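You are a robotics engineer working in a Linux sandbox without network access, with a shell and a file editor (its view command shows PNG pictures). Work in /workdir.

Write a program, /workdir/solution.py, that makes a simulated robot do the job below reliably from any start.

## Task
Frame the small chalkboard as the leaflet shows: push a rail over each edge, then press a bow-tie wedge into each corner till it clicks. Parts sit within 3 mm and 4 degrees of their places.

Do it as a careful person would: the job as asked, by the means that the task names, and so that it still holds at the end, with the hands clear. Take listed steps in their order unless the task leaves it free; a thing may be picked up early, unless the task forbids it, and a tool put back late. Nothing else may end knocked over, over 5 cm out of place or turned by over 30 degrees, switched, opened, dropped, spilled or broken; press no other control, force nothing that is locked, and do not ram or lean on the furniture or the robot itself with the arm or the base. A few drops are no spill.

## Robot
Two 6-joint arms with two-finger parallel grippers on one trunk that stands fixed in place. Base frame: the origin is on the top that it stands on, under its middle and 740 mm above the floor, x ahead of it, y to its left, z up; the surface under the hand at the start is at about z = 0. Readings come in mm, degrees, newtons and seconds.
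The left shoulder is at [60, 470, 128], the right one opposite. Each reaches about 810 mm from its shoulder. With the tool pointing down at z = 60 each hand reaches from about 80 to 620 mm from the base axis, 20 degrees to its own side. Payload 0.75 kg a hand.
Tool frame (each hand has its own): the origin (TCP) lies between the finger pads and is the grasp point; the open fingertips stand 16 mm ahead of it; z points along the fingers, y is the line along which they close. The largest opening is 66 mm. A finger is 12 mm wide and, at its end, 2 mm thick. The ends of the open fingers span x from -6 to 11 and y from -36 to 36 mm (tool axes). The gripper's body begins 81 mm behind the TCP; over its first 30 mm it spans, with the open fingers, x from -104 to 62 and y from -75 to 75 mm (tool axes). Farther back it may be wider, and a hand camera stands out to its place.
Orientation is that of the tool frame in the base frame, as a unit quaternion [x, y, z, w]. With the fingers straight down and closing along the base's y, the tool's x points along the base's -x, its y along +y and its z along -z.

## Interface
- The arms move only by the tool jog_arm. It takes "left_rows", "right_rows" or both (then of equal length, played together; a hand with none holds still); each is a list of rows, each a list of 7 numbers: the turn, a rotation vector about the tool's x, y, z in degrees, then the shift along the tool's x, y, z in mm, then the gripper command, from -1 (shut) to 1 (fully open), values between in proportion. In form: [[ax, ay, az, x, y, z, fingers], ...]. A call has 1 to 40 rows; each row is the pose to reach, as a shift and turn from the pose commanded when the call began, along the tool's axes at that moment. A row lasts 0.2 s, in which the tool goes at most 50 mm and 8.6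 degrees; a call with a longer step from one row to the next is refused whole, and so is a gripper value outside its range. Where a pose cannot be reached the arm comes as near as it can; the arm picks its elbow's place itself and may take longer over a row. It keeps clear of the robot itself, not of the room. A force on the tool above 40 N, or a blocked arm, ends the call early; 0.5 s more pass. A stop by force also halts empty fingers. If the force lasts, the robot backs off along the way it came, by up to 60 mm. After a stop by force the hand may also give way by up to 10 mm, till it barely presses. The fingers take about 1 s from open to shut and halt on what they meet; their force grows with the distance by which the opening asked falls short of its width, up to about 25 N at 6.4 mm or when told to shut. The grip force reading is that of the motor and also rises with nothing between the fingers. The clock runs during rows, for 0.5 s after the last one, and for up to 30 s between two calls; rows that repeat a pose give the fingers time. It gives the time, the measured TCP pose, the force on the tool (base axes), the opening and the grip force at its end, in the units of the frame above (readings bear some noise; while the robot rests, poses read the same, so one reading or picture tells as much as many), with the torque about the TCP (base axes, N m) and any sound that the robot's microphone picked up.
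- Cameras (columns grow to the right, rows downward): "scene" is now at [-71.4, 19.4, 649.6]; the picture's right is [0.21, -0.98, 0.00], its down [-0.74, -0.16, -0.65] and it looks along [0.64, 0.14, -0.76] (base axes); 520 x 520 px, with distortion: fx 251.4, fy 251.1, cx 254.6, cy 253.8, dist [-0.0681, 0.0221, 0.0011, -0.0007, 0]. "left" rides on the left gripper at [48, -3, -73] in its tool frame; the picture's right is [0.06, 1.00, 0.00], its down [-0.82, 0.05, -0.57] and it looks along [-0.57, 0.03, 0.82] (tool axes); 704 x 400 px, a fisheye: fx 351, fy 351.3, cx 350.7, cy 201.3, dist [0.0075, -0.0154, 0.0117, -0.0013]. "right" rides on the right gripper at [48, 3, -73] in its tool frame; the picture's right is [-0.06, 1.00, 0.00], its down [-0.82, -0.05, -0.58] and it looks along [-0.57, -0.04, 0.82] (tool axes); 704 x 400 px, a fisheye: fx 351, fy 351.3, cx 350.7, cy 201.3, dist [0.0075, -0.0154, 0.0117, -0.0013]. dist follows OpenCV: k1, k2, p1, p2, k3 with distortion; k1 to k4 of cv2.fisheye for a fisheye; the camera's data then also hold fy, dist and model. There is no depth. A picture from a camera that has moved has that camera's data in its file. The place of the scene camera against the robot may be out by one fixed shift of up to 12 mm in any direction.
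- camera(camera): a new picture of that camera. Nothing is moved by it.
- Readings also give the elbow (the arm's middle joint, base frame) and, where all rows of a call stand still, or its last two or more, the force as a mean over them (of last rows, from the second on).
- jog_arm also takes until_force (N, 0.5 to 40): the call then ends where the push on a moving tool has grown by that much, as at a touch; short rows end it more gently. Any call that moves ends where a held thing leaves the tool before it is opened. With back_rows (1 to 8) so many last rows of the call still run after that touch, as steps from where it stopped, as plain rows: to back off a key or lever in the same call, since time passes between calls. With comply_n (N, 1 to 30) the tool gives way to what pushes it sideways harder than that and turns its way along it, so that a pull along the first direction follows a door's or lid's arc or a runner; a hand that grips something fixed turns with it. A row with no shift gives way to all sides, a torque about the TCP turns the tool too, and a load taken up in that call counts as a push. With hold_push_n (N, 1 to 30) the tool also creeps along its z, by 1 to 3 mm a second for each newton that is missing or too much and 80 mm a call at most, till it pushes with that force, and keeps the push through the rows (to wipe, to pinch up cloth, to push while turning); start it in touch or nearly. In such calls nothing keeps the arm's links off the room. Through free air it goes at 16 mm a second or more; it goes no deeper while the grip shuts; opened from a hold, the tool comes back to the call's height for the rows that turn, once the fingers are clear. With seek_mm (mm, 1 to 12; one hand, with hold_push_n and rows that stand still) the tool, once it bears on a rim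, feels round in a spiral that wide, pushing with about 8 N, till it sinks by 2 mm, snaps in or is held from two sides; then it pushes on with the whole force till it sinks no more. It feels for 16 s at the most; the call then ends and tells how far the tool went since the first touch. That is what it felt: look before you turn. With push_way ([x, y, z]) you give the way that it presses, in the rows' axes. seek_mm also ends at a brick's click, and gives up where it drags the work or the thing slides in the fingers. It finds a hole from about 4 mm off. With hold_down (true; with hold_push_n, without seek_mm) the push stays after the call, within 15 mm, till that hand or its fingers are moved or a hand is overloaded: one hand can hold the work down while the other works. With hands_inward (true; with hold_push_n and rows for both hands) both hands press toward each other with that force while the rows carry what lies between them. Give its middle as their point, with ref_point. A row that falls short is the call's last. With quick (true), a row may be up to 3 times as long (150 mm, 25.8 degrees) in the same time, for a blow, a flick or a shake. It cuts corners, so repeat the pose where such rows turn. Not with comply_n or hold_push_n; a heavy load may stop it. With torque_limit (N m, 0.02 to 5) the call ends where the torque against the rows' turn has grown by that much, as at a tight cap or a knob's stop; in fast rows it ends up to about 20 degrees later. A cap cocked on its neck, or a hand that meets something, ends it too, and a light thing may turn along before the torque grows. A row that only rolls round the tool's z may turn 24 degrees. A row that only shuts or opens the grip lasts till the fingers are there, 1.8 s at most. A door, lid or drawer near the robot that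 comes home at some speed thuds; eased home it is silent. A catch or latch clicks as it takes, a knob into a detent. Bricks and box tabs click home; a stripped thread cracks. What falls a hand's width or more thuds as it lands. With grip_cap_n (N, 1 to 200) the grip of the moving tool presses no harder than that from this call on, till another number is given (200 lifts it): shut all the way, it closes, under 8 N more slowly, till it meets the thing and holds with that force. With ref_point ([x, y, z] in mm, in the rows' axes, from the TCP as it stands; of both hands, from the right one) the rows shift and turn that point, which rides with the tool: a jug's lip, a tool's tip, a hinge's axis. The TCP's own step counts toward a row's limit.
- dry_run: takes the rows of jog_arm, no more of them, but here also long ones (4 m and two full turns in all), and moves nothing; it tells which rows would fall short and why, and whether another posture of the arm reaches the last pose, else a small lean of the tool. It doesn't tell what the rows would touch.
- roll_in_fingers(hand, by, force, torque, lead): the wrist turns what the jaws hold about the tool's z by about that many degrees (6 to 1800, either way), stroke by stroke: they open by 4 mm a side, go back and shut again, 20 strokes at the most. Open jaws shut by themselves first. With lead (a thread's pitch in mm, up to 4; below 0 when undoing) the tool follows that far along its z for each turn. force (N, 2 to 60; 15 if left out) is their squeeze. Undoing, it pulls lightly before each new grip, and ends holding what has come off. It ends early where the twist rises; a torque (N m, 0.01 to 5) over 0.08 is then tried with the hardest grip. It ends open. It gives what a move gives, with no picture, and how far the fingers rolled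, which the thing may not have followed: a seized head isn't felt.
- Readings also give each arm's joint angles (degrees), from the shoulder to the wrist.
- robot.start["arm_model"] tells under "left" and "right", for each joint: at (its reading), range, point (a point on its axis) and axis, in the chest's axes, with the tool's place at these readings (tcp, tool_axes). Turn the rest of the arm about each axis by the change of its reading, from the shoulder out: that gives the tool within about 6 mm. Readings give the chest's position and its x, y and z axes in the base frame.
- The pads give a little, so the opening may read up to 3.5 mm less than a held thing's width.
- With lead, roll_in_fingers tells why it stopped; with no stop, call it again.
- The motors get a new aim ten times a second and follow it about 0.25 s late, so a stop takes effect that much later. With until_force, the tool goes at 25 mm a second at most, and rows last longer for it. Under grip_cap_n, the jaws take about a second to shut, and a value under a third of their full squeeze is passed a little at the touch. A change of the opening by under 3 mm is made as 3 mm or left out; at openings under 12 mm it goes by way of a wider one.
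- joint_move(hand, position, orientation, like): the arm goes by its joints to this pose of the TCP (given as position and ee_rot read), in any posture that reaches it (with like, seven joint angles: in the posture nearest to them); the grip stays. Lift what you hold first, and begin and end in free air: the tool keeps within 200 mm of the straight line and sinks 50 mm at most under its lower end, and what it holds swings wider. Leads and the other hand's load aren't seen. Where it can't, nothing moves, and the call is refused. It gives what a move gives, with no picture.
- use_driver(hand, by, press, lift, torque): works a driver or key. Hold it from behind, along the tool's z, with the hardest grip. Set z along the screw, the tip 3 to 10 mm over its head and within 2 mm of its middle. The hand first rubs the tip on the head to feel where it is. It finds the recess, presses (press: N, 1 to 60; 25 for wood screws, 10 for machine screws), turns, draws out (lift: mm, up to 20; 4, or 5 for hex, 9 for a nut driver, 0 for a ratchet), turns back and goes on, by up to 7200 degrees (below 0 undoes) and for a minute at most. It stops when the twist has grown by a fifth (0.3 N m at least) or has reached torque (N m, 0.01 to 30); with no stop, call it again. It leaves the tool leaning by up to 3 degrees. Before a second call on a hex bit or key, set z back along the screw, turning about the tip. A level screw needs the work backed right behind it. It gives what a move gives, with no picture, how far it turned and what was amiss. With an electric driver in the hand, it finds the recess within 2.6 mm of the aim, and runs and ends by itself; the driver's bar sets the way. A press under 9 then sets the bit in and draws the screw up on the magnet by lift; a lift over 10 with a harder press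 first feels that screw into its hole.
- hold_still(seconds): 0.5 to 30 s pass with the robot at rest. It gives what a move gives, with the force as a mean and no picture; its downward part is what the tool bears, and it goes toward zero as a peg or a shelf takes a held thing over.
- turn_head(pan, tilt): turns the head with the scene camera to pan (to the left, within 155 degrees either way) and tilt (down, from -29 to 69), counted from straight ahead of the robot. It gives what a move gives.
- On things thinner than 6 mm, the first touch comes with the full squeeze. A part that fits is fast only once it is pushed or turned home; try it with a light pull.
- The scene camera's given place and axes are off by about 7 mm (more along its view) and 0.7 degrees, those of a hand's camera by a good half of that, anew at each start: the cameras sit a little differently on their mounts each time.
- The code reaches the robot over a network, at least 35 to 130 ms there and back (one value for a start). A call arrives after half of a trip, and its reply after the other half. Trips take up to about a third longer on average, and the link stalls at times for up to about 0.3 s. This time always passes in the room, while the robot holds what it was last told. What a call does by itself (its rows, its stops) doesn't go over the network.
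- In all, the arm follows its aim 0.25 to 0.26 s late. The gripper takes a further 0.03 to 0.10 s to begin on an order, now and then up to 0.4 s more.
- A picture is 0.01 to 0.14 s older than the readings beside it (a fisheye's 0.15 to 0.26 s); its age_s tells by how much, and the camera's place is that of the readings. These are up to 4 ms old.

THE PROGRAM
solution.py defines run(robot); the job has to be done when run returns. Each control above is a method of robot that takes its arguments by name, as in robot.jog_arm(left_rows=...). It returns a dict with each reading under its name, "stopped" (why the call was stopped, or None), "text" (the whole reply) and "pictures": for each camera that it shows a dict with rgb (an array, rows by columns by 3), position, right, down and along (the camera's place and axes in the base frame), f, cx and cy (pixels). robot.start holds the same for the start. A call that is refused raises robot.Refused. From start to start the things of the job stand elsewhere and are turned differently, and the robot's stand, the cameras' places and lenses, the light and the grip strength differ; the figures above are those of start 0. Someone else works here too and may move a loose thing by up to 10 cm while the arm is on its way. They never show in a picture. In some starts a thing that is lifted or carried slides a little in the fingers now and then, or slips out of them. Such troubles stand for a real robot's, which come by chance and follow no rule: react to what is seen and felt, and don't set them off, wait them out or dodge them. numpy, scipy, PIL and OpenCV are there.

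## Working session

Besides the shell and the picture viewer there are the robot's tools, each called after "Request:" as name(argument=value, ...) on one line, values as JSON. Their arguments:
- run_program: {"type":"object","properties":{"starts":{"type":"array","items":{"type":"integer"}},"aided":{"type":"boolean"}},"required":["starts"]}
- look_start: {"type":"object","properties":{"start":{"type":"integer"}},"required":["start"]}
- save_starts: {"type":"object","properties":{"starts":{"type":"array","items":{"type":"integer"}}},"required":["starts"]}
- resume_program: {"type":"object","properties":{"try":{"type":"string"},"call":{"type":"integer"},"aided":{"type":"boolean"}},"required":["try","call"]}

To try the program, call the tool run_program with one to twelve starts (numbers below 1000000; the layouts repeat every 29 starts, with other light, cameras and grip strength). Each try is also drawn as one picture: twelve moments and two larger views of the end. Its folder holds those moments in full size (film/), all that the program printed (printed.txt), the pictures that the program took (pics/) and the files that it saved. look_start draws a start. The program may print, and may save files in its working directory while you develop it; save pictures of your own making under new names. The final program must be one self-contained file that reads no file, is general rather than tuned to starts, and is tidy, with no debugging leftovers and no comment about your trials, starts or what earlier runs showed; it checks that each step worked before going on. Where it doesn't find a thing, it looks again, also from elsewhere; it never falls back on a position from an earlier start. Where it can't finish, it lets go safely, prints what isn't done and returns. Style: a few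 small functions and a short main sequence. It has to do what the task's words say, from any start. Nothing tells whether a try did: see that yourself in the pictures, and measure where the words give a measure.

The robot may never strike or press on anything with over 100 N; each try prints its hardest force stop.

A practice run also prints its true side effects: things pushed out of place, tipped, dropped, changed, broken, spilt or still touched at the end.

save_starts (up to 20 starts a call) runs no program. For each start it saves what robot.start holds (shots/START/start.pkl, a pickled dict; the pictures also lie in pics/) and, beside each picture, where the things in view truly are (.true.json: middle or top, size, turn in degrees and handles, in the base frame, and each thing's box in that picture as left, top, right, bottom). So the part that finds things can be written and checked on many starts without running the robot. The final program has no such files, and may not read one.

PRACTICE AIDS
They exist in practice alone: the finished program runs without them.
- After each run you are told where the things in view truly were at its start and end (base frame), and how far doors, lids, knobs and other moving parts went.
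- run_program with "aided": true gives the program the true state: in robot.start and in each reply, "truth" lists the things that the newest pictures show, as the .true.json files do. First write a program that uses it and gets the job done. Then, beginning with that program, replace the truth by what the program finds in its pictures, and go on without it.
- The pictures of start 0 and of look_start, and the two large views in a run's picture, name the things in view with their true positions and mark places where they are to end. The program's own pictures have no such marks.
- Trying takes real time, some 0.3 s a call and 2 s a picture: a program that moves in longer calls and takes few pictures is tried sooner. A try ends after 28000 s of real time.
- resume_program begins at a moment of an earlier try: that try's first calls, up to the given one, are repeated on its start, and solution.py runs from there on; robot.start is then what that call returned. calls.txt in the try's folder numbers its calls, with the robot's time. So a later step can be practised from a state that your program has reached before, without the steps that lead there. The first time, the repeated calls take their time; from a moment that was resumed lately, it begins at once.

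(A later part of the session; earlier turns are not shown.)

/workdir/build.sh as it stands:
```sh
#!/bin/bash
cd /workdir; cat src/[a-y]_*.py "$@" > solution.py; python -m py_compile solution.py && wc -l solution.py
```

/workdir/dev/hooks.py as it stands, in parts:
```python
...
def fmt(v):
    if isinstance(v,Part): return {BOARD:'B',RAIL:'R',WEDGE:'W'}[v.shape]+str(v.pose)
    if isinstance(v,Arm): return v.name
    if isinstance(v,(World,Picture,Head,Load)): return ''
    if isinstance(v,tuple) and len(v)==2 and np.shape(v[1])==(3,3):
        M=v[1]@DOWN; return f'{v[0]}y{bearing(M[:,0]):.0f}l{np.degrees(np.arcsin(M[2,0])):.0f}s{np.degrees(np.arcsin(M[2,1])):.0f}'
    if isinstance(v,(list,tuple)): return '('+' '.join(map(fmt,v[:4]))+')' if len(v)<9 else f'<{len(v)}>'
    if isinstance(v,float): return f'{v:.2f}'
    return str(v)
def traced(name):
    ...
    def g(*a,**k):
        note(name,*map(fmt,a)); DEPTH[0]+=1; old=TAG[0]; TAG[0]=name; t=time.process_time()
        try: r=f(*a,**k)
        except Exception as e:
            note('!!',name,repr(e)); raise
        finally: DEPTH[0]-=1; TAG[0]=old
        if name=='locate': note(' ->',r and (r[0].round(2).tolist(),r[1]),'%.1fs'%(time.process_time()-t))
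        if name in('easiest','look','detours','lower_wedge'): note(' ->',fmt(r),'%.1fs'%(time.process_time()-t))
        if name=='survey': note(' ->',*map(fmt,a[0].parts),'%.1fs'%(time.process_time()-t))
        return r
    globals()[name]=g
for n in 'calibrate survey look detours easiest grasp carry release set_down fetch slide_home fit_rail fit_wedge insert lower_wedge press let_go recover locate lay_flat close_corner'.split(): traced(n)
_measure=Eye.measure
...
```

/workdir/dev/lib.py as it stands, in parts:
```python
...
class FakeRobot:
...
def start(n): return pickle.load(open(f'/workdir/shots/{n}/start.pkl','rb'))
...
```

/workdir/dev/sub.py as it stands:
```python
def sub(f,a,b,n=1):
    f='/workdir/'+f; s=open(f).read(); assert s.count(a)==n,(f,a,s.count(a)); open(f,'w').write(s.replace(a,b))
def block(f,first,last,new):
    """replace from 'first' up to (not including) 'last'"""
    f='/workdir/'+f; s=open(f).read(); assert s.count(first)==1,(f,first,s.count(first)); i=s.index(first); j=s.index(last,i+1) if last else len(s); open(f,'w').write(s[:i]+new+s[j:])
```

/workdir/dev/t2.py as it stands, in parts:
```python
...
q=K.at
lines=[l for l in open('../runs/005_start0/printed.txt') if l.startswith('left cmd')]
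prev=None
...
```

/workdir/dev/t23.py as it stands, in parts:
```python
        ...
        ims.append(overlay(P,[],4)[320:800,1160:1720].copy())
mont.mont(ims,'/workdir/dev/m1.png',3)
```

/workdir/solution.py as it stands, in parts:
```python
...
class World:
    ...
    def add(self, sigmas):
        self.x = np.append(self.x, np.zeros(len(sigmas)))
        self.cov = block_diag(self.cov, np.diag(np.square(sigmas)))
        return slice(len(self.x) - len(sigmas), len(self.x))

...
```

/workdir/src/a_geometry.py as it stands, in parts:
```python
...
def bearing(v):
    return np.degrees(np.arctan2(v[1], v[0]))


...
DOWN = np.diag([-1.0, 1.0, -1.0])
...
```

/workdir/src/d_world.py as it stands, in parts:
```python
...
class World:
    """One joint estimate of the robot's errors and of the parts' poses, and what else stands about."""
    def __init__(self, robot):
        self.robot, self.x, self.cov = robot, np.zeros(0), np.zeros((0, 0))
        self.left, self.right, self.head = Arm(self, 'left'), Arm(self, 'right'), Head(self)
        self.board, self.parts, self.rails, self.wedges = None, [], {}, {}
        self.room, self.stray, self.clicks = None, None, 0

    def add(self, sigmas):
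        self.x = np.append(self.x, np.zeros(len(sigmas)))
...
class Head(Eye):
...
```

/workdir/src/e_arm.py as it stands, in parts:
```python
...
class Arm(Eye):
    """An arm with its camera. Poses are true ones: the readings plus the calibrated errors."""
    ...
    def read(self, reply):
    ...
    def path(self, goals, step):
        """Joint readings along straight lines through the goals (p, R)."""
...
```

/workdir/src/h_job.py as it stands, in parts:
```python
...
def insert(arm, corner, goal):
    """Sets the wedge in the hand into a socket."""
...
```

View /workdir/runs/033_start0/film.png

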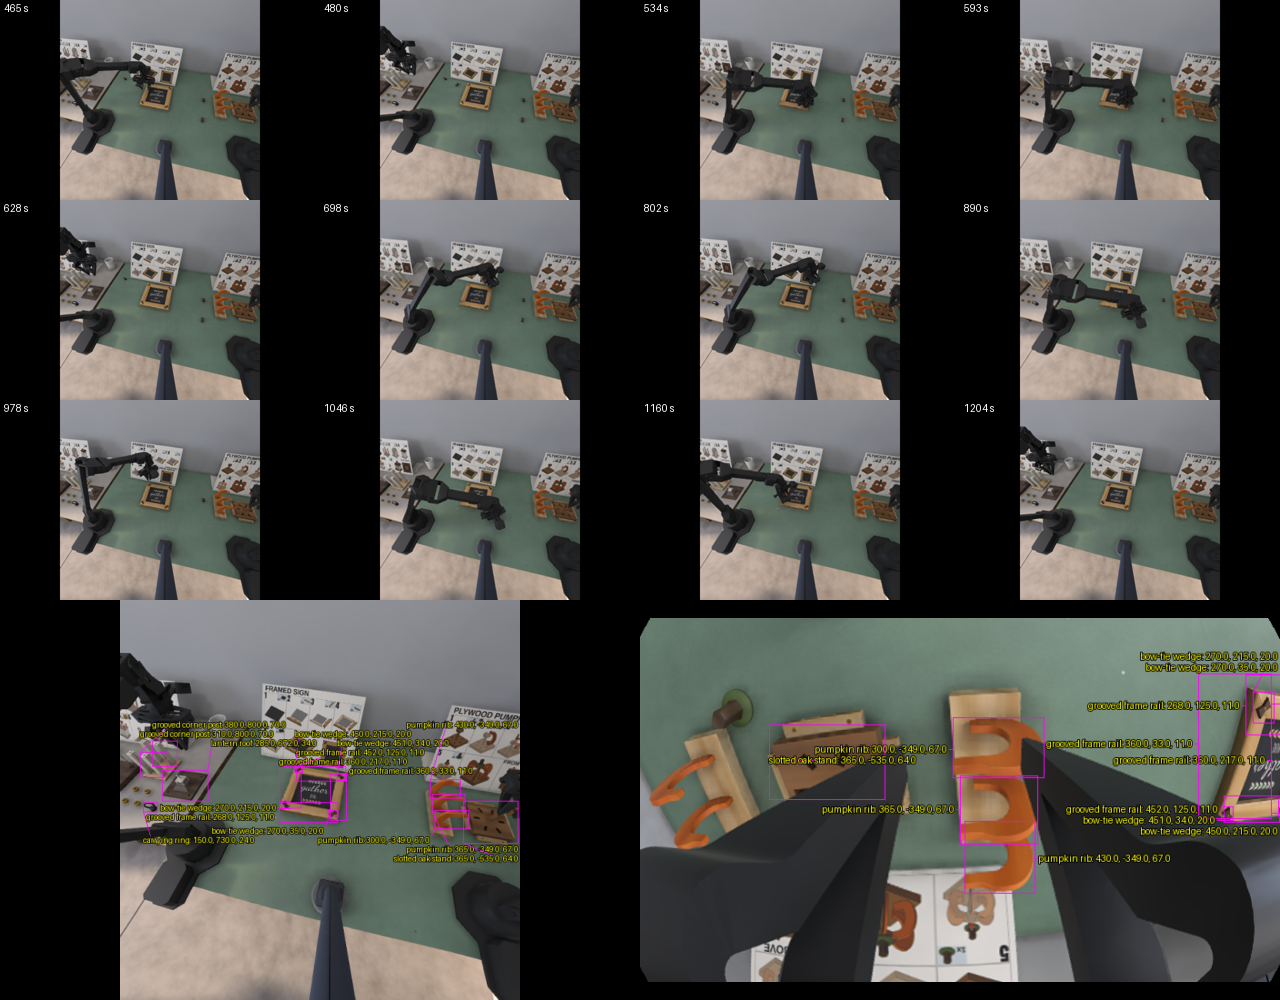

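```bash
cd /workdir && python - <<'E'
import sys; sys.path.insert(0,'/workdir/dev')
from sub import *
sub('dev/hooks.py',"    if isinstance(v,(list,tuple)):","    if np.shape(v) == (3,3) if isinstance(v,np.ndarray) else False:\n        M=v@DOWN; return f'y{bearing(M[:,0]):.0f}l{np.degrees(np.arcsin(M[2,0])):.0f}s{np.degrees(np.arcsin(M[2,1])):.0f}'\n    if isinstance(v,(list,tuple)):")
E
cat > dev/sum.py <<'E'
"""sum.py run: a short account of each try of a run"""
import sys,glob,re
for d in sorted(sum((glob.glob(f'/workdir/runs/{int(r):03d}_*') for r in sys.argv[1:]),[])):
    T=open(d+'/trace.txt').read().split('\n'); print('==',d[14:],open(d+'/printed.txt').read().strip().replace('\n',' | ')[-220:])
    out=[];last=None
    for i,l in enumerate(T):
        w=l.split()
        if len(w)<2: continue
        if w[1] in('fit_rail','fit_wedge'): out.append(f'\n  {w[0]} {w[1][4:]} {w[2]}:')
        elif w[1]=='!!':
            m=l.split(None,3)[3]
            if not T[i-1].split()[1:2]==['!!']: out.append(f'[{w[0]} {w[2]} {m[9:-2] if m.startswith("Trouble") else m}]')
        elif w[1] in('detours','lay_flat','locate','slide_home','press'): out.append(w[1][:6])
        elif w[1]=='grasp' and w[2]=='right': out.append('R')
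        elif w[1]=='lower_wedge': out.append('low')
        elif w[1]=='load':
            z=float(re.findall(r'\[([^\]]*)\]',l)[1].split()[2])
            if abs(z)>1.8: out.append(f'slid{z:.0f}')
        elif w[1]=='#' and 'snap' not in l: out.append(f'#{w[0]} '+l.split('#')[1].strip()[:60]+';')
        elif w[1]=='#': out.append('snap F'+re.findall(r'F(-?\d+)',T[i+1])[-1] if 'bow' in T[i+1] else 'snap?')
    print(' '.join(out))
E
./build.sh dev/hooks.py
```

```text
1358 solution.py
```

Request:
run_program(starts=[1,3,5,7])

```text
start 1: the program crashed; ended at 0 s after 0 calls; force stops 0; side effects: none; picture: runs/034_start1/film.png
truly, at the start (base frame, mm): grooved frame rail middle [368.0, 389.0, 11.0], turned 2.0 degrees; grooved frame rail middle [349.0, -31.0, 11.0], turned 23.0 degrees; grooved frame rail middle [522.0, -236.0, 11.0], turned -177.0 degrees; grooved frame rail middle [314.0, 313.0, 11.0], turned -170.0 degrees; bow-tie wedge middle [388.0, 475.0, 7.0], turned 108.0 degrees; bow-tie wedge middle [588.0, 485.0, 7.0], turned 20.0 degrees; bow-tie wedge middle [183.0, -221.0, 7.0], turned 93.0 degrees; bow-tie wedge middle [370.0, -202.0, 7.0], turned -111.0 degrees; small lettered chalkboard middle [360.0, 125.0, 8.0], turned -90.0 degrees; frame leaflet middle [609.0, 154.0, 133.0], turned -91.0 degrees; pumpkin rib middle [365.0, -349.0, 67.0], turned 90.0 degrees; pumpkin rib middle [300.0, -349.0, 67.0], turned 90.0 degrees; pumpkin rib middle [430.0, -349.0, 67.0], turned 90.0 degrees
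truly, at the end (base frame, mm): grooved frame rail middle [368.0, 389.0, 11.0], turned 2.0 degrees; grooved frame rail middle [349.0, -31.0, 11.0], turned 23.0 degrees; grooved frame rail middle [522.0, -236.0, 11.0], turned -177.0 degrees; grooved frame rail middle [314.0, 313.0, 11.0], turned -170.0 degrees; bow-tie wedge middle [388.0, 475.0, 7.0], turned 108.0 degrees; bow-tie wedge middle [588.0, 485.0, 7.0], turned 20.0 degrees; bow-tie wedge middle [183.0, -221.0, 7.0], turned 93.0 degrees; bow-tie wedge middle [370.0, -202.0, 7.0], turned -111.0 degrees; small lettered chalkboard middle [360.0, 125.0, 8.0], turned -90.0 degrees; frame leaflet middle [609.0, 154.0, 133.0], turned -91.0 degrees; pumpkin rib middle [365.0, -349.0, 67.0], turned 90.0 degrees; pumpkin rib middle [300.0, -349.0, 67.0], turned 90.0 degrees; pumpkin rib middle [430.0, -349.0, 67.0], turned 90.0 degrees
cpu 0.39801543 calls 0 pics 0
Traceback (most recent call last):
  File "solution.py", line 1357, in run
    try: (globals().get('main') or _run)(Spy(robot))
         ~~~~~~~~~~~~~~~~~~~~~~~~~~~~~~~^^^^^^^^^^^^
  File "solution.py", line 1227, in run
    world = World(robot)
  File "solution.py", line 361, in __init__
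    self.left, self.right, self.head = Arm(self, 'left'), Arm(self, 'right'), Head(self)
                                       ~~~^^^^^^^^^^^^^^
  File "solution.py", line 516, in __init__
    self.read(self.robot.start)
    ~~~~~~~~~^^^^^^^^^^^^^^^^^^
  File "solution.py", line 529, in read
    self.world.clicks += 'snap' in reply.get('text', '')
    ^^^^^^^^^^^^^^^^^
AttributeError: 'World' object has no attribute 'clicks'

start 3: the program crashed; ended at 0 s after 0 calls; force stops 0; side effects: none; picture: runs/034_start3/film.png
truly, at the start (base frame, mm): grooved frame rail middle [323.0, 427.0, 11.0], turned 176.0 degrees; grooved frame rail middle [277.0, -23.0, 11.0], turned -13.0 degrees; grooved frame rail middle [409.0, -160.0, 11.0], turned 161.0 degrees; grooved frame rail middle [210.0, 320.0, 11.0], turned -175.0 degrees; bow-tie wedge middle [202.0, 545.0, 7.0], turned -5.0 degrees; bow-tie wedge middle [325.0, 490.0, 7.0], turned 12.0 degrees; bow-tie wedge middle [190.0, 126.0, 7.0], turned 161.0 degrees; bow-tie wedge middle [415.0, 60.0, 7.0], turned 48.0 degrees; slotted oak stand middle [315.0, -485.0, 64.0], turned -90.0 degrees; pumpkin leaflet middle [569.0, -485.0, 133.0], turned -90.0 degrees; pumpkin rib middle [380.0, -299.0, 67.0], turned 90.0 degrees; pumpkin rib middle [315.0, -299.0, 67.0], turned 90.0 degrees; pumpkin rib middle [250.0, -299.0, 67.0], turned 90.0 degrees; small lettered chalkboard middle [310.0, 175.0, 8.0], turned -90.0 degrees; frame leaflet middle [559.0, 192.0, 133.0], turned -89.0 degrees; lantern roof middle [235.0, 722.0, 34.0], turned -88.0 degrees
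truly, at the end (base frame, mm): grooved frame rail middle [323.0, 427.0, 11.0], turned 176.0 degrees; grooved frame rail middle [277.0, -23.0, 11.0], turned -13.0 degrees; grooved frame rail middle [409.0, -160.0, 11.0], turned 161.0 degrees; grooved frame rail middle [210.0, 320.0, 11.0], turned -175.0 degrees; bow-tie wedge middle [202.0, 545.0, 7.0], turned -5.0 degrees; bow-tie wedge middle [325.0, 490.0, 7.0], turned 12.0 degrees; bow-tie wedge middle [190.0, 126.0, 7.0], turned 161.0 degrees; bow-tie wedge middle [415.0, 60.0, 7.0], turned 48.0 degrees; slotted oak stand middle [315.0, -485.0, 64.0], turned -90.0 degrees; pumpkin leaflet middle [569.0, -485.0, 133.0], turned -90.0 degrees; pumpkin rib middle [380.0, -299.0, 67.0], turned 90.0 degrees; pumpkin rib middle [315.0, -299.0, 67.0], turned 90.0 degrees; pumpkin rib middle [250.0, -299.0, 67.0], turned 90.0 degrees; small lettered chalkboard middle [310.0, 175.0, 8.0], turned -90.0 degrees; frame leaflet middle [559.0, 192.0, 133.0], turned -89.0 degrees; lantern roof middle [235.0, 722.0, 34.0], turned -88.0 degrees
cpu 0.39823892 calls 0 pics 0
Traceback (most recent call last):
  File "solution.py", line 1357, in run
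    try: (globals().get('main') or _run)(Spy(robot))
         ~~~~~~~~~~~~~~~~~~~~~~~~~~~~~~~^^^^^^^^^^^^
  File "solution.py", line 1227, in run
    world = World(robot)
  File "solution.py", line 361, in __init__
    self.left, self.right, self.head = Arm(self, 'left'), Arm(self, 'right'), Head(self)
                                       ~~~^^^^^^^^^^^^^^
  File "solution.py", line 516, in __init__
    self.read(self.robot.start)
    ~~~~~~~~~^^^^^^^^^^^^^^^^^^
  File "solution.py", line 529, in read
    self.world.clicks += 'snap' in reply.get('text', '')
    ^^^^^^^^^^^^^^^^^
AttributeError: 'World' object has no attribute 'clicks'

start 5: the program crashed; ended at 0 s after 0 calls; force stops 0; side effects: none; picture: runs/034_start5/film.png
truly, at the start (base frame, mm): grooved frame rail middle [284.0, 459.0, 11.0], turned -162.0 degrees; grooved frame rail middle [221.0, 10.0, 11.0], turned 160.0 degrees; grooved frame rail middle [325.0, -97.0, 11.0], turned -1.0 degrees; grooved frame rail middle [341.0, 347.0, 11.0], turned -9.0 degrees; bow-tie wedge middle [368.0, 586.0, 7.0], turned -20.0 degrees; bow-tie wedge middle [511.0, 538.0, 7.0], turned 156.0 degrees; bow-tie wedge middle [256.0, -181.0, 7.0], turned 47.0 degrees; bow-tie wedge middle [532.0, -133.0, 7.0], turned -122.0 degrees; slotted oak stand middle [365.0, -485.0, 64.0], turned -90.0 degrees; pumpkin rib middle [365.0, -299.0, 67.0], turned 90.0 degrees; pumpkin rib middle [430.0, -299.0, 67.0], turned 90.0 degrees; pumpkin rib middle [300.0, -299.0, 67.0], turned 90.0 degrees; pumpkin leaflet middle [619.0, -485.0, 133.0], turned -90.0 degrees; lantern roof middle [285.0, 722.0, 34.0], turned -88.0 degrees; frame leaflet middle [599.0, 245.0, 133.0], turned -94.0 degrees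; grooved corner post middle [380.0, 850.0, 70.0], turned 90.0 degrees
truly, at the end (base frame, mm): grooved frame rail middle [284.0, 459.0, 11.0], turned -162.0 degrees; grooved frame rail middle [221.0, 10.0, 11.0], turned 160.0 degrees; grooved frame rail middle [325.0, -97.0, 11.0], turned -1.0 degrees; grooved frame rail middle [341.0, 347.0, 11.0], turned -9.0 degrees; bow-tie wedge middle [368.0, 586.0, 7.0], turned -20.0 degrees; bow-tie wedge middle [511.0, 538.0, 7.0], turned 156.0 degrees; bow-tie wedge middle [256.0, -181.0, 7.0], turned 47.0 degrees; bow-tie wedge middle [532.0, -133.0, 7.0], turned -122.0 degrees; slotted oak stand middle [365.0, -485.0, 64.0], turned -90.0 degrees; pumpkin rib middle [365.0, -299.0, 67.0], turned 90.0 degrees; pumpkin rib middle [430.0, -299.0, 67.0], turned 90.0 degrees; pumpkin rib middle [300.0, -299.0, 67.0], turned 90.0 degrees; pumpkin leaflet middle [619.0, -485.0, 133.0], turned -90.0 degrees; lantern roof middle [285.0, 722.0, 34.0], turned -88.0 degrees; frame leaflet middle [599.0, 245.0, 133.0], turned -94.0 degrees; grooved corner post middle [380.0, 850.0, 70.0], turned 90.0 degrees
cpu 0.3648243 calls 0 pics 0
Traceback (most recent call last):
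  File "solution.py", line 1357, in run
    try: (globals().get('main') or _run)(Spy(robot))
         ~~~~~~~~~~~~~~~~~~~~~~~~~~~~~~~^^^^^^^^^^^^
  File "solution.py", line 1227, in run
    world = World(robot)
  File "solution.py", line 361, in __init__
    self.left, self.right, self.head = Arm(self, 'left'), Arm(self, 'right'), Head(self)
                                       ~~~^^^^^^^^^^^^^^
  File "solution.py", line 516, in __init__
    self.read(self.robot.start)
    ~~~~~~~~~^^^^^^^^^^^^^^^^^^
  File "solution.py", line 529, in read
    self.world.clicks += 'snap' in reply.get('text', '')
    ^^^^^^^^^^^^^^^^^
AttributeError: 'World' object has no attribute 'clicks'

start 7: the program crashed; ended at 0 s after 0 calls; force stops 0; side effects: none; picture: runs/034_start7/film.png
truly, at the start (base frame, mm): grooved frame rail middle [371.0, 390.0, 11.0], turned -172.0 degrees; grooved frame rail middle [488.0, 62.0, 11.0], turned -89.0 degrees; grooved frame rail middle [388.0, -133.0, 11.0], turned 5.0 degrees; grooved frame rail middle [150.0, 181.0, 11.0], turned 163.0 degrees; bow-tie wedge middle [251.0, 501.0, 7.0], turned 103.0 degrees; bow-tie wedge middle [528.0, 386.0, 7.0], turned -70.0 degrees; bow-tie wedge middle [256.0, -196.0, 7.0], turned 103.0 degrees; bow-tie wedge middle [300.0, -38.0, 7.0], turned -145.0 degrees; small lettered chalkboard middle [360.0, 125.0, 8.0], turned -90.0 degrees; frame leaflet middle [619.0, 125.0, 133.0], turned -90.0 degrees; pumpkin rib middle [300.0, -349.0, 67.0], turned 90.0 degrees; pumpkin rib middle [365.0, -349.0, 67.0], turned 90.0 degrees; pumpkin rib middle [430.0, -349.0, 67.0], turned 90.0 degrees
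truly, at the end (base frame, mm): grooved frame rail middle [371.0, 390.0, 11.0], turned -172.0 degrees; grooved frame rail middle [488.0, 62.0, 11.0], turned -89.0 degrees; grooved frame rail middle [388.0, -133.0, 11.0], turned 5.0 degrees; grooved frame rail middle [150.0, 181.0, 11.0], turned 163.0 degrees; bow-tie wedge middle [251.0, 501.0, 7.0], turned 103.0 degrees; bow-tie wedge middle [528.0, 386.0, 7.0], turned -70.0 degrees; bow-tie wedge middle [256.0, -196.0, 7.0], turned 103.0 degrees; bow-tie wedge middle [300.0, -38.0, 7.0], turned -145.0 degrees; small lettered chalkboard middle [360.0, 125.0, 8.0], turned -90.0 degrees; frame leaflet middle [619.0, 125.0, 133.0], turned -90.0 degrees; pumpkin rib middle [300.0, -349.0, 67.0], turned 90.0 degrees; pumpkin rib middle [365.0, -349.0, 67.0], turned 90.0 degrees; pumpkin rib middle [430.0, -349.0, 67.0], turned 90.0 degrees
cpu 0.39327487 calls 0 pics 0
Traceback (most recent call last):
  File "solution.py", line 1357, in run
    try: (globals().get('main') or _run)(Spy(robot))
         ~~~~~~~~~~~~~~~~~~~~~~~~~~~~~~~^^^^^^^^^^^^
  File "solution.py", line 1227, in run
    world = World(robot)
  File "solution.py", line 361, in __init__
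    self.left, self.right, self.head = Arm(self, 'left'), Arm(self, 'right'), Head(self)
                                       ~~~^^^^^^^^^^^^^^
  File "solution.py", line 516, in __init__
    self.read(self.robot.start)
    ~~~~~~~~~^^^^^^^^^^^^^^^^^^
  File "solution.py", line 529, in read
    self.world.clicks += 'snap' in reply.get('text', '')
    ^^^^^^^^^^^^^^^^^
AttributeError: 'World' object has no attribute 'clicks'
```

```bash
cd /workdir && python - <<'E'
import sys; sys.path.insert(0,'/workdir/dev')
from sub import *
sub('src/d_world.py',"""        self.left, self.right, self.head = Arm(self, 'left'), Arm(self, 'right'), Head(self)
        self.board, self.parts, self.rails, self.wedges = None, [], {}, {}
        self.room, self.stray, self.clicks = None, None, 0
""","""        self.board, self.parts, self.rails, self.wedges = None, [], {}, {}
        self.room, self.stray, self.clicks = None, None, 0
        self.left, self.right, self.head = Arm(self, 'left'), Arm(self, 'right'), Head(self)
""")
E
cd dev && python -c "
from lib import *
World(FakeRobot(start(1))); print('ok')"; cd ..; python -m pyflakes --version; ./build.sh dev/hooks.py
```

```text
ok
1358 solution.py
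python3.13: No module named pyflakes
```

Request:
run_program(starts=[1,3,5,7])

```text
start 1: the program crashed; ended at 750 s after 407 calls; force stops 0; side effects: none; picture: runs/035_start1/film.png
truly, at the start (base frame, mm): grooved frame rail middle [368.0, 389.0, 11.0], turned 2.0 degrees; grooved frame rail middle [349.0, -31.0, 11.0], turned 23.0 degrees; grooved frame rail middle [522.0, -236.0, 11.0], turned -177.0 degrees; grooved frame rail middle [314.0, 313.0, 11.0], turned -170.0 degrees; bow-tie wedge middle [388.0, 475.0, 7.0], turned 108.0 degrees; bow-tie wedge middle [588.0, 485.0, 7.0], turned 20.0 degrees; bow-tie wedge middle [183.0, -221.0, 7.0], turned 93.0 degrees; bow-tie wedge middle [370.0, -202.0, 7.0], turned -111.0 degrees; small lettered chalkboard middle [360.0, 125.0, 8.0], turned -90.0 degrees; frame leaflet middle [609.0, 154.0, 133.0], turned -91.0 degrees; pumpkin rib middle [365.0, -349.0, 67.0], turned 90.0 degrees; pumpkin rib middle [300.0, -349.0, 67.0], turned 90.0 degrees; pumpkin rib middle [430.0, -349.0, 67.0], turned 90.0 degrees
truly, at the end (base frame, mm): grooved frame rail middle [363.0, 220.0, 11.0], turned 179.0 degrees; grooved frame rail middle [363.0, 35.0, 11.0], turned 0.0 degrees; grooved frame rail middle [271.0, 127.0, 11.0], turned -90.0 degrees; grooved frame rail middle [455.0, 127.0, 11.0], turned 90.0 degrees; bow-tie wedge middle [273.0, 37.0, 20.0], turned -90.0 degrees; bow-tie wedge middle [587.0, 484.0, 7.0], turned 20.0 degrees; bow-tie wedge middle [183.0, -221.0, 7.0], turned 93.0 degrees; bow-tie wedge middle [370.0, -202.0, 7.0], turned -111.0 degrees; pumpkin rib middle [300.0, -349.0, 67.0], turned 90.0 degrees; pumpkin rib middle [365.0, -349.0, 67.0], turned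 90.0 degrees; pumpkin rib middle [430.0, -349.0, 67.0], turned 90.0 degrees; slotted oak stand middle [365.0, -535.0, 64.0], turned -90.0 degrees; lantern roof middle [285.0, 672.0, 34.0], turned -88.0 degrees; carrying ring middle [150.0, 730.0, 24.0], turned -60.0 degrees; grooved corner post middle [310.0, 800.0, 70.0], turned 0.0 degrees; grooved corner post middle [380.0, 800.0, 70.0], turned 90.0 degrees
cpu 29.578514413 calls 407 pics 78
Traceback (most recent call last):
  File "solution.py", line 1357, in run
    try: (globals().get('main') or _run)(Spy(robot))
         ~~~~~~~~~~~~~~~~~~~~~~~~~~~~~~~^^^^^^^^^^^^
  File "solution.py", line 1233, in run
    attempt(world, *steps[0][1:])
    ~~~~~~~^^^^^^^^^^^^^^^^^^^^^^
  File "solution.py", line 1217, in attempt
    recover(world)
    ^^^^^^^
NameError: name 'recover' is not defined

start 3: the program ran to its end; ended at 1342 s after 785 calls; force stops 0; side effects: none; picture: runs/035_start3/film.png
truly, at the start (base frame, mm): grooved frame rail middle [323.0, 427.0, 11.0], turned 176.0 degrees; grooved frame rail middle [277.0, -23.0, 11.0], turned -13.0 degrees; grooved frame rail middle [409.0, -160.0, 11.0], turned 161.0 degrees; grooved frame rail middle [210.0, 320.0, 11.0], turned -175.0 degrees; bow-tie wedge middle [202.0, 545.0, 7.0], turned -5.0 degrees; bow-tie wedge middle [325.0, 490.0, 7.0], turned 12.0 degrees; bow-tie wedge middle [190.0, 126.0, 7.0], turned 161.0 degrees; bow-tie wedge middle [415.0, 60.0, 7.0], turned 48.0 degrees; slotted oak stand middle [315.0, -485.0, 64.0], turned -90.0 degrees; pumpkin leaflet middle [569.0, -485.0, 133.0], turned -90.0 degrees; pumpkin rib middle [380.0, -299.0, 67.0], turned 90.0 degrees; pumpkin rib middle [315.0, -299.0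, 67.0], turned 90.0 degrees; pumpkin rib middle [250.0, -299.0, 67.0], turned 90.0 degrees; small lettered chalkboard middle [310.0, 175.0, 8.0], turned -90.0 degrees; frame leaflet middle [559.0, 192.0, 133.0], turned -89.0 degrees; lantern roof middle [235.0, 722.0, 34.0], turned -88.0 degrees
truly, at the end (base frame, mm): grooved frame rail middle [309.0, 270.0, 11.0], turned 180.0 degrees; grooved frame rail middle [402.0, 178.0, 11.0], turned 90.0 degrees; grooved frame rail middle [310.0, 86.0, 11.0], turned 0.0 degrees; grooved frame rail middle [217.0, 179.0, 11.0], turned -90.0 degrees; bow-tie wedge middle [400.0, 88.0, 20.0], turned 180.0 degrees; bow-tie wedge middle [220.0, 89.0, 20.0], turned -90.0 degrees; bow-tie wedge middle [399.0, 268.0, 20.0], turned -90.0 degrees; bow-tie wedge middle [219.0, 269.0, 20.0], turned -180.0 degrees; pumpkin rib middle [250.0, -299.0, 67.0], turned 90.0 degrees; pumpkin rib middle [315.0, -299.0, 67.0], turned 90.0 degrees; pumpkin rib middle [380.0, -299.0, 67.0], turned 90.0 degrees; slotted oak stand middle [315.0, -485.0, 64.0], turned -90.0 degrees; lantern roof middle [235.0, 722.0, 34.0], turned -88.0 degrees; pumpkin leaflet middle [569.0, -485.0, 133.0], turned -90.0 degrees; small lettered chalkboard middle [309.0, 178.0, 8.0], turned -90.0 degrees; grooved corner post middle [260.0, 850.0, 70.0], turned 0.0 degrees
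The chalkboard is framed.
cpu 32.850537403 calls 785 pics 104

start 5: the program crashed; ended at 966 s after 542 calls; force stops 0; side effects: none; picture: runs/035_start5/film.png
truly, at the start (base frame, mm): grooved frame rail middle [284.0, 459.0, 11.0], turned -162.0 degrees; grooved frame rail middle [221.0, 10.0, 11.0], turned 160.0 degrees; grooved frame rail middle [325.0, -97.0, 11.0], turned -1.0 degrees; grooved frame rail middle [341.0, 347.0, 11.0], turned -9.0 degrees; bow-tie wedge middle [368.0, 586.0, 7.0], turned -20.0 degrees; bow-tie wedge middle [511.0, 538.0, 7.0], turned 156.0 degrees; bow-tie wedge middle [256.0, -181.0, 7.0], turned 47.0 degrees; bow-tie wedge middle [532.0, -133.0, 7.0], turned -122.0 degrees; slotted oak stand middle [365.0, -485.0, 64.0], turned -90.0 degrees; pumpkin rib middle [365.0, -299.0, 67.0], turned 90.0 degrees; pumpkin rib middle [430.0, -299.0, 67.0], turned 90.0 degrees; pumpkin rib middle [300.0, -299.0, 67.0], turned 90.0 degrees; pumpkin leaflet middle [619.0, -485.0, 133.0], turned -90.0 degrees; lantern roof middle [285.0, 722.0, 34.0], turned -88.0 degrees; frame leaflet middle [599.0, 245.0, 133.0], turned -94.0 degrees; grooved corner post middle [380.0, 850.0, 70.0], turned 90.0 degrees
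truly, at the end (base frame, mm): grooved frame rail middle [358.0, 271.0, 11.0], turned -179.0 degrees; grooved frame rail middle [360.0, 83.0, 11.0], turned 0.0 degrees; grooved frame rail middle [266.0, 175.0, 11.0], turned -89.0 degrees; grooved frame rail middle [451.0, 177.0, 11.0], turned 91.0 degrees; bow-tie wedge middle [269.0, 85.0, 20.0], turned -90.0 degrees; bow-tie wedge middle [510.0, 536.0, 7.0], turned 156.0 degrees; bow-tie wedge middle [256.0, -181.0, 7.0], turned 47.0 degrees; bow-tie wedge middle [532.0, -133.0, 7.0], turned -122.0 degrees; pumpkin rib middle [300.0, -299.0, 67.0], turned 90.0 degrees; pumpkin rib middle [365.0, -299.0, 67.0], turned 90.0 degrees; pumpkin rib middle [430.0, -299.0, 67.0], turned 90.0 degrees; slotted oak stand middle [365.0, -485.0, 64.0], turned -90.0 degrees; lantern roof middle [285.0, 722.0, 34.0], turned -88.0 degrees; small lettered chalkboard middle [358.0, 177.0, 8.0], turned -89.0 degrees; pumpkin leaflet middle [619.0, -485.0, 133.0], turned -90.0 degrees; carrying ring middle [150.0, 780.0, 24.0], turned -60.0 degrees
cpu 36.005889881 calls 542 pics 91
Traceback (most recent call last):
  File "solution.py", line 1357, in run
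    try: (globals().get('main') or _run)(Spy(robot))
         ~~~~~~~~~~~~~~~~~~~~~~~~~~~~~~~^^^^^^^^^^^^
  File "solution.py", line 1233, in run
    attempt(world, *steps[0][1:])
    ~~~~~~~^^^^^^^^^^^^^^^^^^^^^^
  File "solution.py", line 1217, in attempt
    recover(world)
    ^^^^^^^
NameError: name 'recover' is not defined

start 7: the program crashed; ended at 977 s after 539 calls; force stops 0; side effects: none; picture: runs/035_start7/film.png
truly, at the start (base frame, mm): grooved frame rail middle [371.0, 390.0, 11.0], turned -172.0 degrees; grooved frame rail middle [488.0, 62.0, 11.0], turned -89.0 degrees; grooved frame rail middle [388.0, -133.0, 11.0], turned 5.0 degrees; grooved frame rail middle [150.0, 181.0, 11.0], turned 163.0 degrees; bow-tie wedge middle [251.0, 501.0, 7.0], turned 103.0 degrees; bow-tie wedge middle [528.0, 386.0, 7.0], turned -70.0 degrees; bow-tie wedge middle [256.0, -196.0, 7.0], turned 103.0 degrees; bow-tie wedge middle [300.0, -38.0, 7.0], turned -145.0 degrees; small lettered chalkboard middle [360.0, 125.0, 8.0], turned -90.0 degrees; frame leaflet middle [619.0, 125.0, 133.0], turned -90.0 degrees; pumpkin rib middle [300.0, -349.0, 67.0], turned 90.0 degrees; pumpkin rib middle [365.0, -349.0, 67.0], turned 90.0 degrees; pumpkin rib middle [430.0, -349.0, 67.0], turned 90.0 degrees
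truly, at the end (base frame, mm): grooved frame rail middle [362.0, 218.0, 11.0], turned 180.0 degrees; grooved frame rail middle [360.0, 34.0, 11.0], turned 0.0 degrees; grooved frame rail middle [453.0, 125.0, 11.0], turned 89.0 degrees; grooved frame rail middle [267.0, 126.0, 11.0], turned -90.0 degrees; bow-tie wedge middle [270.0, 36.0, 20.0], turned -90.0 degrees; bow-tie wedge middle [450.0, 35.0, 20.0], turned -1.0 degrees; bow-tie wedge middle [194.0, -48.0, 7.0], turned -45.0 degrees; bow-tie wedge middle [452.0, 215.0, 20.0], turned 90.0 degrees; pumpkin rib middle [300.0, -349.0, 67.0], turned 90.0 degrees; pumpkin rib middle [365.0, -349.0, 67.0], turned 90.0 degrees; pumpkin rib middle [430.0, -349.0, 67.0], turned 90.0 degrees; slotted oak stand middle [365.0, -535.0, 64.0], turned -90.0 degrees; lantern roof middle [285.0, 672.0, 34.0], turned -88.0 degrees; carrying ring middle [150.0, 730.0, 24.0], turned -60.0 degrees; grooved corner post middle [310.0, 800.0, 70.0], turned 0.0 degrees; grooved corner post middle [380.0, 800.0, 70.0], turned 90.0 degrees
cpu 32.537446375 calls 539 pics 90
Traceback (most recent call last):
  File "solution.py", line 1357, in run
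    try: (globals().get('main') or _run)(Spy(robot))
         ~~~~~~~~~~~~~~~~~~~~~~~~~~~~~~~^^^^^^^^^^^^
  File "solution.py", line 1233, in run
    attempt(world, *steps[0][1:])
    ~~~~~~~^^^^^^^^^^^^^^^^^^^^^^
  File "solution.py", line 1217, in attempt
    recover(world)
    ^^^^^^^
NameError: name 'recover' is not defined
```

```bash
cd /workdir && mv src/i_main.py src/j_main.py && mv src/h_job.py src/i_job.py && mv src/gg_fallen.py src/h_fallen.py && cat > dev/lint.py <<'E'
"""names used but never defined, and definitions never used"""
import ast,builtins,sys,symtable
s=open('/workdir/solution.py').read(); top=symtable.symtable(s,'s','exec'); G={x.get_name() for x in top.get_symbols() if x.is_assigned() or x.is_imported() or x.is_namespace()}|set(dir(builtins)); used=set()
def walk(t):
    for x in t.get_symbols():
        if x.is_referenced() and (x.is_global() or t is top):
            used.add(x.get_name())
            if x.get_name() not in G: print('undefined',x.get_name(),'in',t.get_name())
    for c in t.get_children(): walk(c)
walk(top)
if len(sys.argv)>1:
    print('unused',G-used-set(dir(builtins)))
    T=ast.parse(s); A={n.attr for n in ast.walk(T) if isinstance(n,ast.Attribute) and isinstance(n.ctx,ast.Load)}
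    print('unused attrs',{n.attr for n in ast.walk(T) if isinstance(n,ast.Attribute)}-A,{f.name for c in T.body if isinstance(c,ast.ClassDef) for f in c.body if isinstance(f,ast.FunctionDef)}-A)
    print('long',[k+1 for k,l in enumerate(s.split('\n')) if len(l)>120])
E
echo 'python dev/lint.py' >> build.sh; ./build.sh; python dev/lint.py 1; python dev/sum.py 35
```

```text
1377 solution.py
unused {'RAIL_PROFILE', 'run'}
unused attrs set() {'__init__'}
long []
== 035_start1 n.py", line 1233, in run |     attempt(world, *steps[0][1:]) |     ~~~~~~~^^^^^^^^^^^^^^^^^^^^^^ |   File "solution.py", line 1217, in attempt |     recover(world) |     ^^^^^^^ | NameError: name 'recover' is not defined

  24 rail 270: detour R slide_ 
  101 rail 0: R slide_ 
  144 rail 90: slide_ 
  192 rail 180: slide_ 
  230 wedge 270: slide_ low press snap F29 
  318 wedge 0: detour low low low [397 carry a part has slid to the fingertips]
== 035_start3 The chalkboard is framed. | cpu 32.850537403 calls 785 pics 104

  24 rail 270: detour slide_ 
  80 rail 0: detour R slide_ 
  154 rail 90: slide_ 
  195 rail 180: slide_ 
  232 wedge 270: slide_ low low press snap F20 
  345 wedge 0: slide_ low low low low low press snap F15 
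  580 wedge 90: low press snap F15 
  644 wedge 180: low low low low press snap F12
== 035_start5 n.py", line 1233, in run |     attempt(world, *steps[0][1:]) |     ~~~~~~~^^^^^^^^^^^^^^^^^^^^^^ |   File "solution.py", line 1217, in attempt |     recover(world) |     ^^^^^^^ | NameError: name 'recover' is not defined

  24 rail 270: [45 look a part is not where it was] 
  47 rail 270: R slide_ 
  85 rail 0: slide_ 
  130 rail 90: detour slide_ 
  171 rail 180: slide_ 
  213 wedge 270: detour low press snap F12 
  271 wedge 0: slide_ slide_ [319 slide_home a rail did not go over its edge] 
  320 wedge 0: slide_ detour low low low low low slid3 low low [534 insert a wedge does not go into its socket]
== 035_start7 n.py", line 1233, in run |     attempt(world, *steps[0][1:]) |     ~~~~~~~^^^^^^^^^^^^^^^^^^^^^^ |   File "solution.py", line 1217, in attempt |     recover(world) |     ^^^^^^^ | NameError: name 'recover' is not defined

  24 rail 270: slide_ 
  67 rail 0: detour slide_ 
  105 rail 90: detour detour R slide_ 
  182 rail 180: slide_ 
  226 wedge 270: low low low press snap F12 
  316 wedge 0: low low press snap F14 
  409 wedge 90: slide_ low press snap F18 
  491 wedge 180: detour R [529 insert the rails do not meet in a corner]
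```

```bash
cd /workdir && cat > dev/low.py <<'E'
"""low.py run [starts]: each lowering of a wedge"""
import sys,glob,re
for d in sorted(glob.glob(f'/workdir/runs/{int(sys.argv[1]):03d}_*')):
    if len(sys.argv)>2 and d.split('start')[1] not in sys.argv[2:]: continue
    T=open(d+'/trace.txt').read().split('\n'); print('==',d[14:]); c=0; on=False
    for l in T:
        w=l.split(); B=re.findall(r'\[([^\]]*)\]',l)
        if len(w)<2: continue
        if w[1]=='fit_wedge': c=(270,0,90,180).index(int(w[2]))
        if w[1]=='gaps': gap=' '.join(B[c].split())
        if w[1]=='load': ld=' '.join(B[1].split()[2::2])
        if w[1]=='lower_wedge': on=True; n0=int(w[0]); lean=''
        if on and w[1]=='.' and w[2]=='bow': b=re.findall(r'\[([^\]]*)\] (F-?\d+)',l)[-4:]
        if on and w[1]=='->': on=False; print(n0,int(w[0])-n0,'c',c,'gap',gap,'| ld',ld,'|',*[','.join(x.split())+f for x,f in b],w[2])
E
python dev/low.py 35
```

```text
== 035_start1
270 17 c 0 gap -1.38 -1.01 0.49 | ld 0.16 -0.57 | 0.2,-0.8,19.9F2 0.2,-0.9,19.9F6 0.2,-0.8,19.8F6 0.2,-0.8,19.8F10 True
339 17 c 1 gap -0.03 -1.08 -0.12 | ld 0.29 -0.16 | 0.6,-0.4,22.9F3 1.4,-1.2,22.7F3 0.7,-0.6,21.7F3 0.7,-0.7,21.6F8 False
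359 14 c 1 gap 0.22 -1.13 0.27 | ld 0.11 -2.44 | -0.,0.5,24.7F-1 0.2,0.2,24.5F1 -0.1,0.4,21.2F1 -0.1,0.3,21.2F6 False
376 18 c 1 gap -0.18 -1.12 -0.28 | ld 0.12 -1.81 | -0.1,-0.3,31.8F2 0.3,-0.5,29.F2 0.7,-0.6,24.4F2 0.9,-1.,22.F7 False
== 035_start3
274 15 c 0 gap 0.27 -0.94 0.02 | ld 0.06 -0.46 | -0.1,0.2,23.6F2 -0.1,0.8,21.7F0 -0.,0.7,21.6F5 0.1,0.7,21.6F8 False
292 25 c 0 gap 0.18 -1.18 -0.08 | ld -0.19 -2.88 | -0.1,-0.1,22.1F3 -0.2,-0.,21.8F3 -0.2,0.2,20.8F2 -0.1,-0.4,18.9F3 True
387 21 c 1 gap -0.12 1.02 -0.42 | ld 0.05 -0.06 | -0.1,0.,20.6F5 0.3,-0.4,20.8F3 0.4,-0.4,20.8F6 0.5,-0.5,20.8F7 False
411 42 c 1 gap -0.02 0.92 -0.1 | ld -0.03 -0.15 | -0.1,-1.,20.8F1 -0.,-1.,20.9F2 0.,-1.,20.9F5 0.1,-1.1,20.9F7 False
456 26 c 1 gap -0.07 1.05 -0.14 | ld -0.01 -0.23 | 0.3,0.1,21.2F6 0.3,0.1,21.2F6 0.5,0.4,21.F6 0.7,0.1,21.F7 False
485 27 c 1 gap -0.13 0.98 -0.42 | ld -0. -0.08 | 0.1,0.1,20.7F4 0.6,-0.5,20.7F3 0.6,-0.6,20.7F6 0.6,-0.7,20.7F8 False
515 41 c 1 gap -0.11 1.08 -0.4 | ld 0. 0.16 | 0.5,-0.1,21.2F2 0.3,0.5,19.5F3 0.3,0.4,19.4F4 0.4,0.2,17.4F4 True
599 22 c 2 gap -1.06 1.09 0.04 | ld -0.1 -0.4 | -0.3,-0.1,20.1F3 -0.2,-0.1,20.1F4 -0.1,-0.2,20.F4 -0.,-0.2,20.F9 True
663 19 c 3 gap 0.06 0.8 0.07 | ld 0.12 -0.35 | -0.3,0.4,22.4F1 -0.3,0.2,21.6F1 -0.2,0.3,21.F3 -0.3,0.3,21.F8 False
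685 22 c 3 gap -0.21 0.53 -0.31 | ld -0.48 -2.47 | 0.1,0.1,23.1F1 -0.,0.1,22.6F1 -0.1,0.2,21.3F2 -0.1,0.2,21.2F6 False
710 26 c 3 gap -0.18 0.28 -0.27 | ld -0.06 -0.54 | 0.3,0.,21.5F1 -0.,-0.,20.3F2 -0.,0.,20.3F5 0.1,-0.,20.2F8 False
739 21 c 3 gap -0.34 -1.05 -0.37 | ld 0.04 -0.36 | 0.1,-0.2,21.6F2 0.,-0.2,20.3F1 0.1,-0.2,20.1F2 0.1,-0.3,20.F6 True
== 035_start5
233 16 c 0 gap -0.4 -0.98 -0.26 | ld 0.81 -0.04 | 0.3,-0.6,21.9F1 0.3,-0.7,21.8F3 0.3,-0.6,21.5F4 0.2,-1.,18.3F1 True
355 23 c 1 gap -1.38 1.09 -0.91 | ld 0.28 -0. | 0.2,-0.9,24.3F1 0.2,-0.5,22.4F3 0.2,-0.6,22.4F4 0.5,-0.9,22.3F8 False
381 24 c 1 gap -1.38 0.65 -1.18 | ld -0.02 -0.11 | 0.3,-0.5,22.8F2 0.8,-1.,22.5F6 0.8,-1.,22.6F4 0.8,-1.1,22.5F6 False
408 25 c 1 gap -1.48 0.38 -1.23 | ld -0.02 -0.22 | 0.3,-0.4,22.7F4 0.1,-0.1,22.7F2 0.,-0.1,22.6F5 0.2,-0.4,22.6F9 False
436 30 c 1 gap -1.44 0.05 -1.27 | ld 0. -0.16 | 0.,-0.2,23.1F5 0.,-0.2,23.1F4 0.1,-0.2,23.1F5 0.2,-0.3,23.F7 False
469 18 c 1 gap -1.22 -0.13 -0.99 | ld 0.06 0.16 | 0.2,0.7,23.1F5 0.5,0.2,23.1F4 0.7,0.,22.9F6 0.7,-0.1,22.9F8 False
490 19 c 1 gap -1.54 -0.47 -1.26 | ld 3.34 -1.2 | -0.5,-0.1,26.2F1 -0.6,-0.,25.8F2 -0.8,0.,23.3F2 -0.8,-0.1,23.2F6 False
512 21 c 1 gap -1.48 -0.51 -1.35 | ld -0. -0.52 | -0.2,-0.1,30.3F2 -0.2,-0.4,28.7F0 -0.4,-0.6,27.3F2 0.,0.1,26.8F7 False
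== 035_start7
246 12 c 0 gap 0.09 -1.05 -0.05 | ld -0.38 0.11 | 0.2,0.1,22.F5 0.2,-0.,22.F5 0.2,-0.,22.F6 0.2,-0.1,22.F7 False
261 15 c 0 gap 0.26 -1.1 0.15 | ld 0.15 0.32 | 0.1,-0.3,24.1F1 0.2,-0.1,22.9F1 0.1,-0.,21.9F4 0.1,-0.,21.9F10 False
279 15 c 0 gap 0.22 -0.96 0.08 | ld 0.08 -0.05 | 0.2,-0.1,23.1F1 0.3,-0.1,21.2F0 0.1,-0.4,20.4F3 -0.,-0.1,17.6F2 True
339 24 c 1 gap 0.07 0.2 -0.31 | ld 0.12 -0.09 | -0.2,-0.8,21.8F6 0.,-1.2,21.8F3 0.,-1.1,21.8F5 0.2,-1.3,21.8F10 False
366 23 c 1 gap 0.21 0.22 -0.2 | ld -0.02 -0.72 | -0.1,0.5,20.3F-1 -0.1,0.3,20.2F1 0.1,-0.1,19.8F3 -0.3,-0.1,16.3F2 True
445 20 c 2 gap 0.09 0.77 -0.6 | ld -0.01 -0.03 | -0.4,-0.5,19.8F2 0.5,-0.7,19.2F2 0.6,-0.7,19.1F4 0.7,-0.7,19.1F7 True
```

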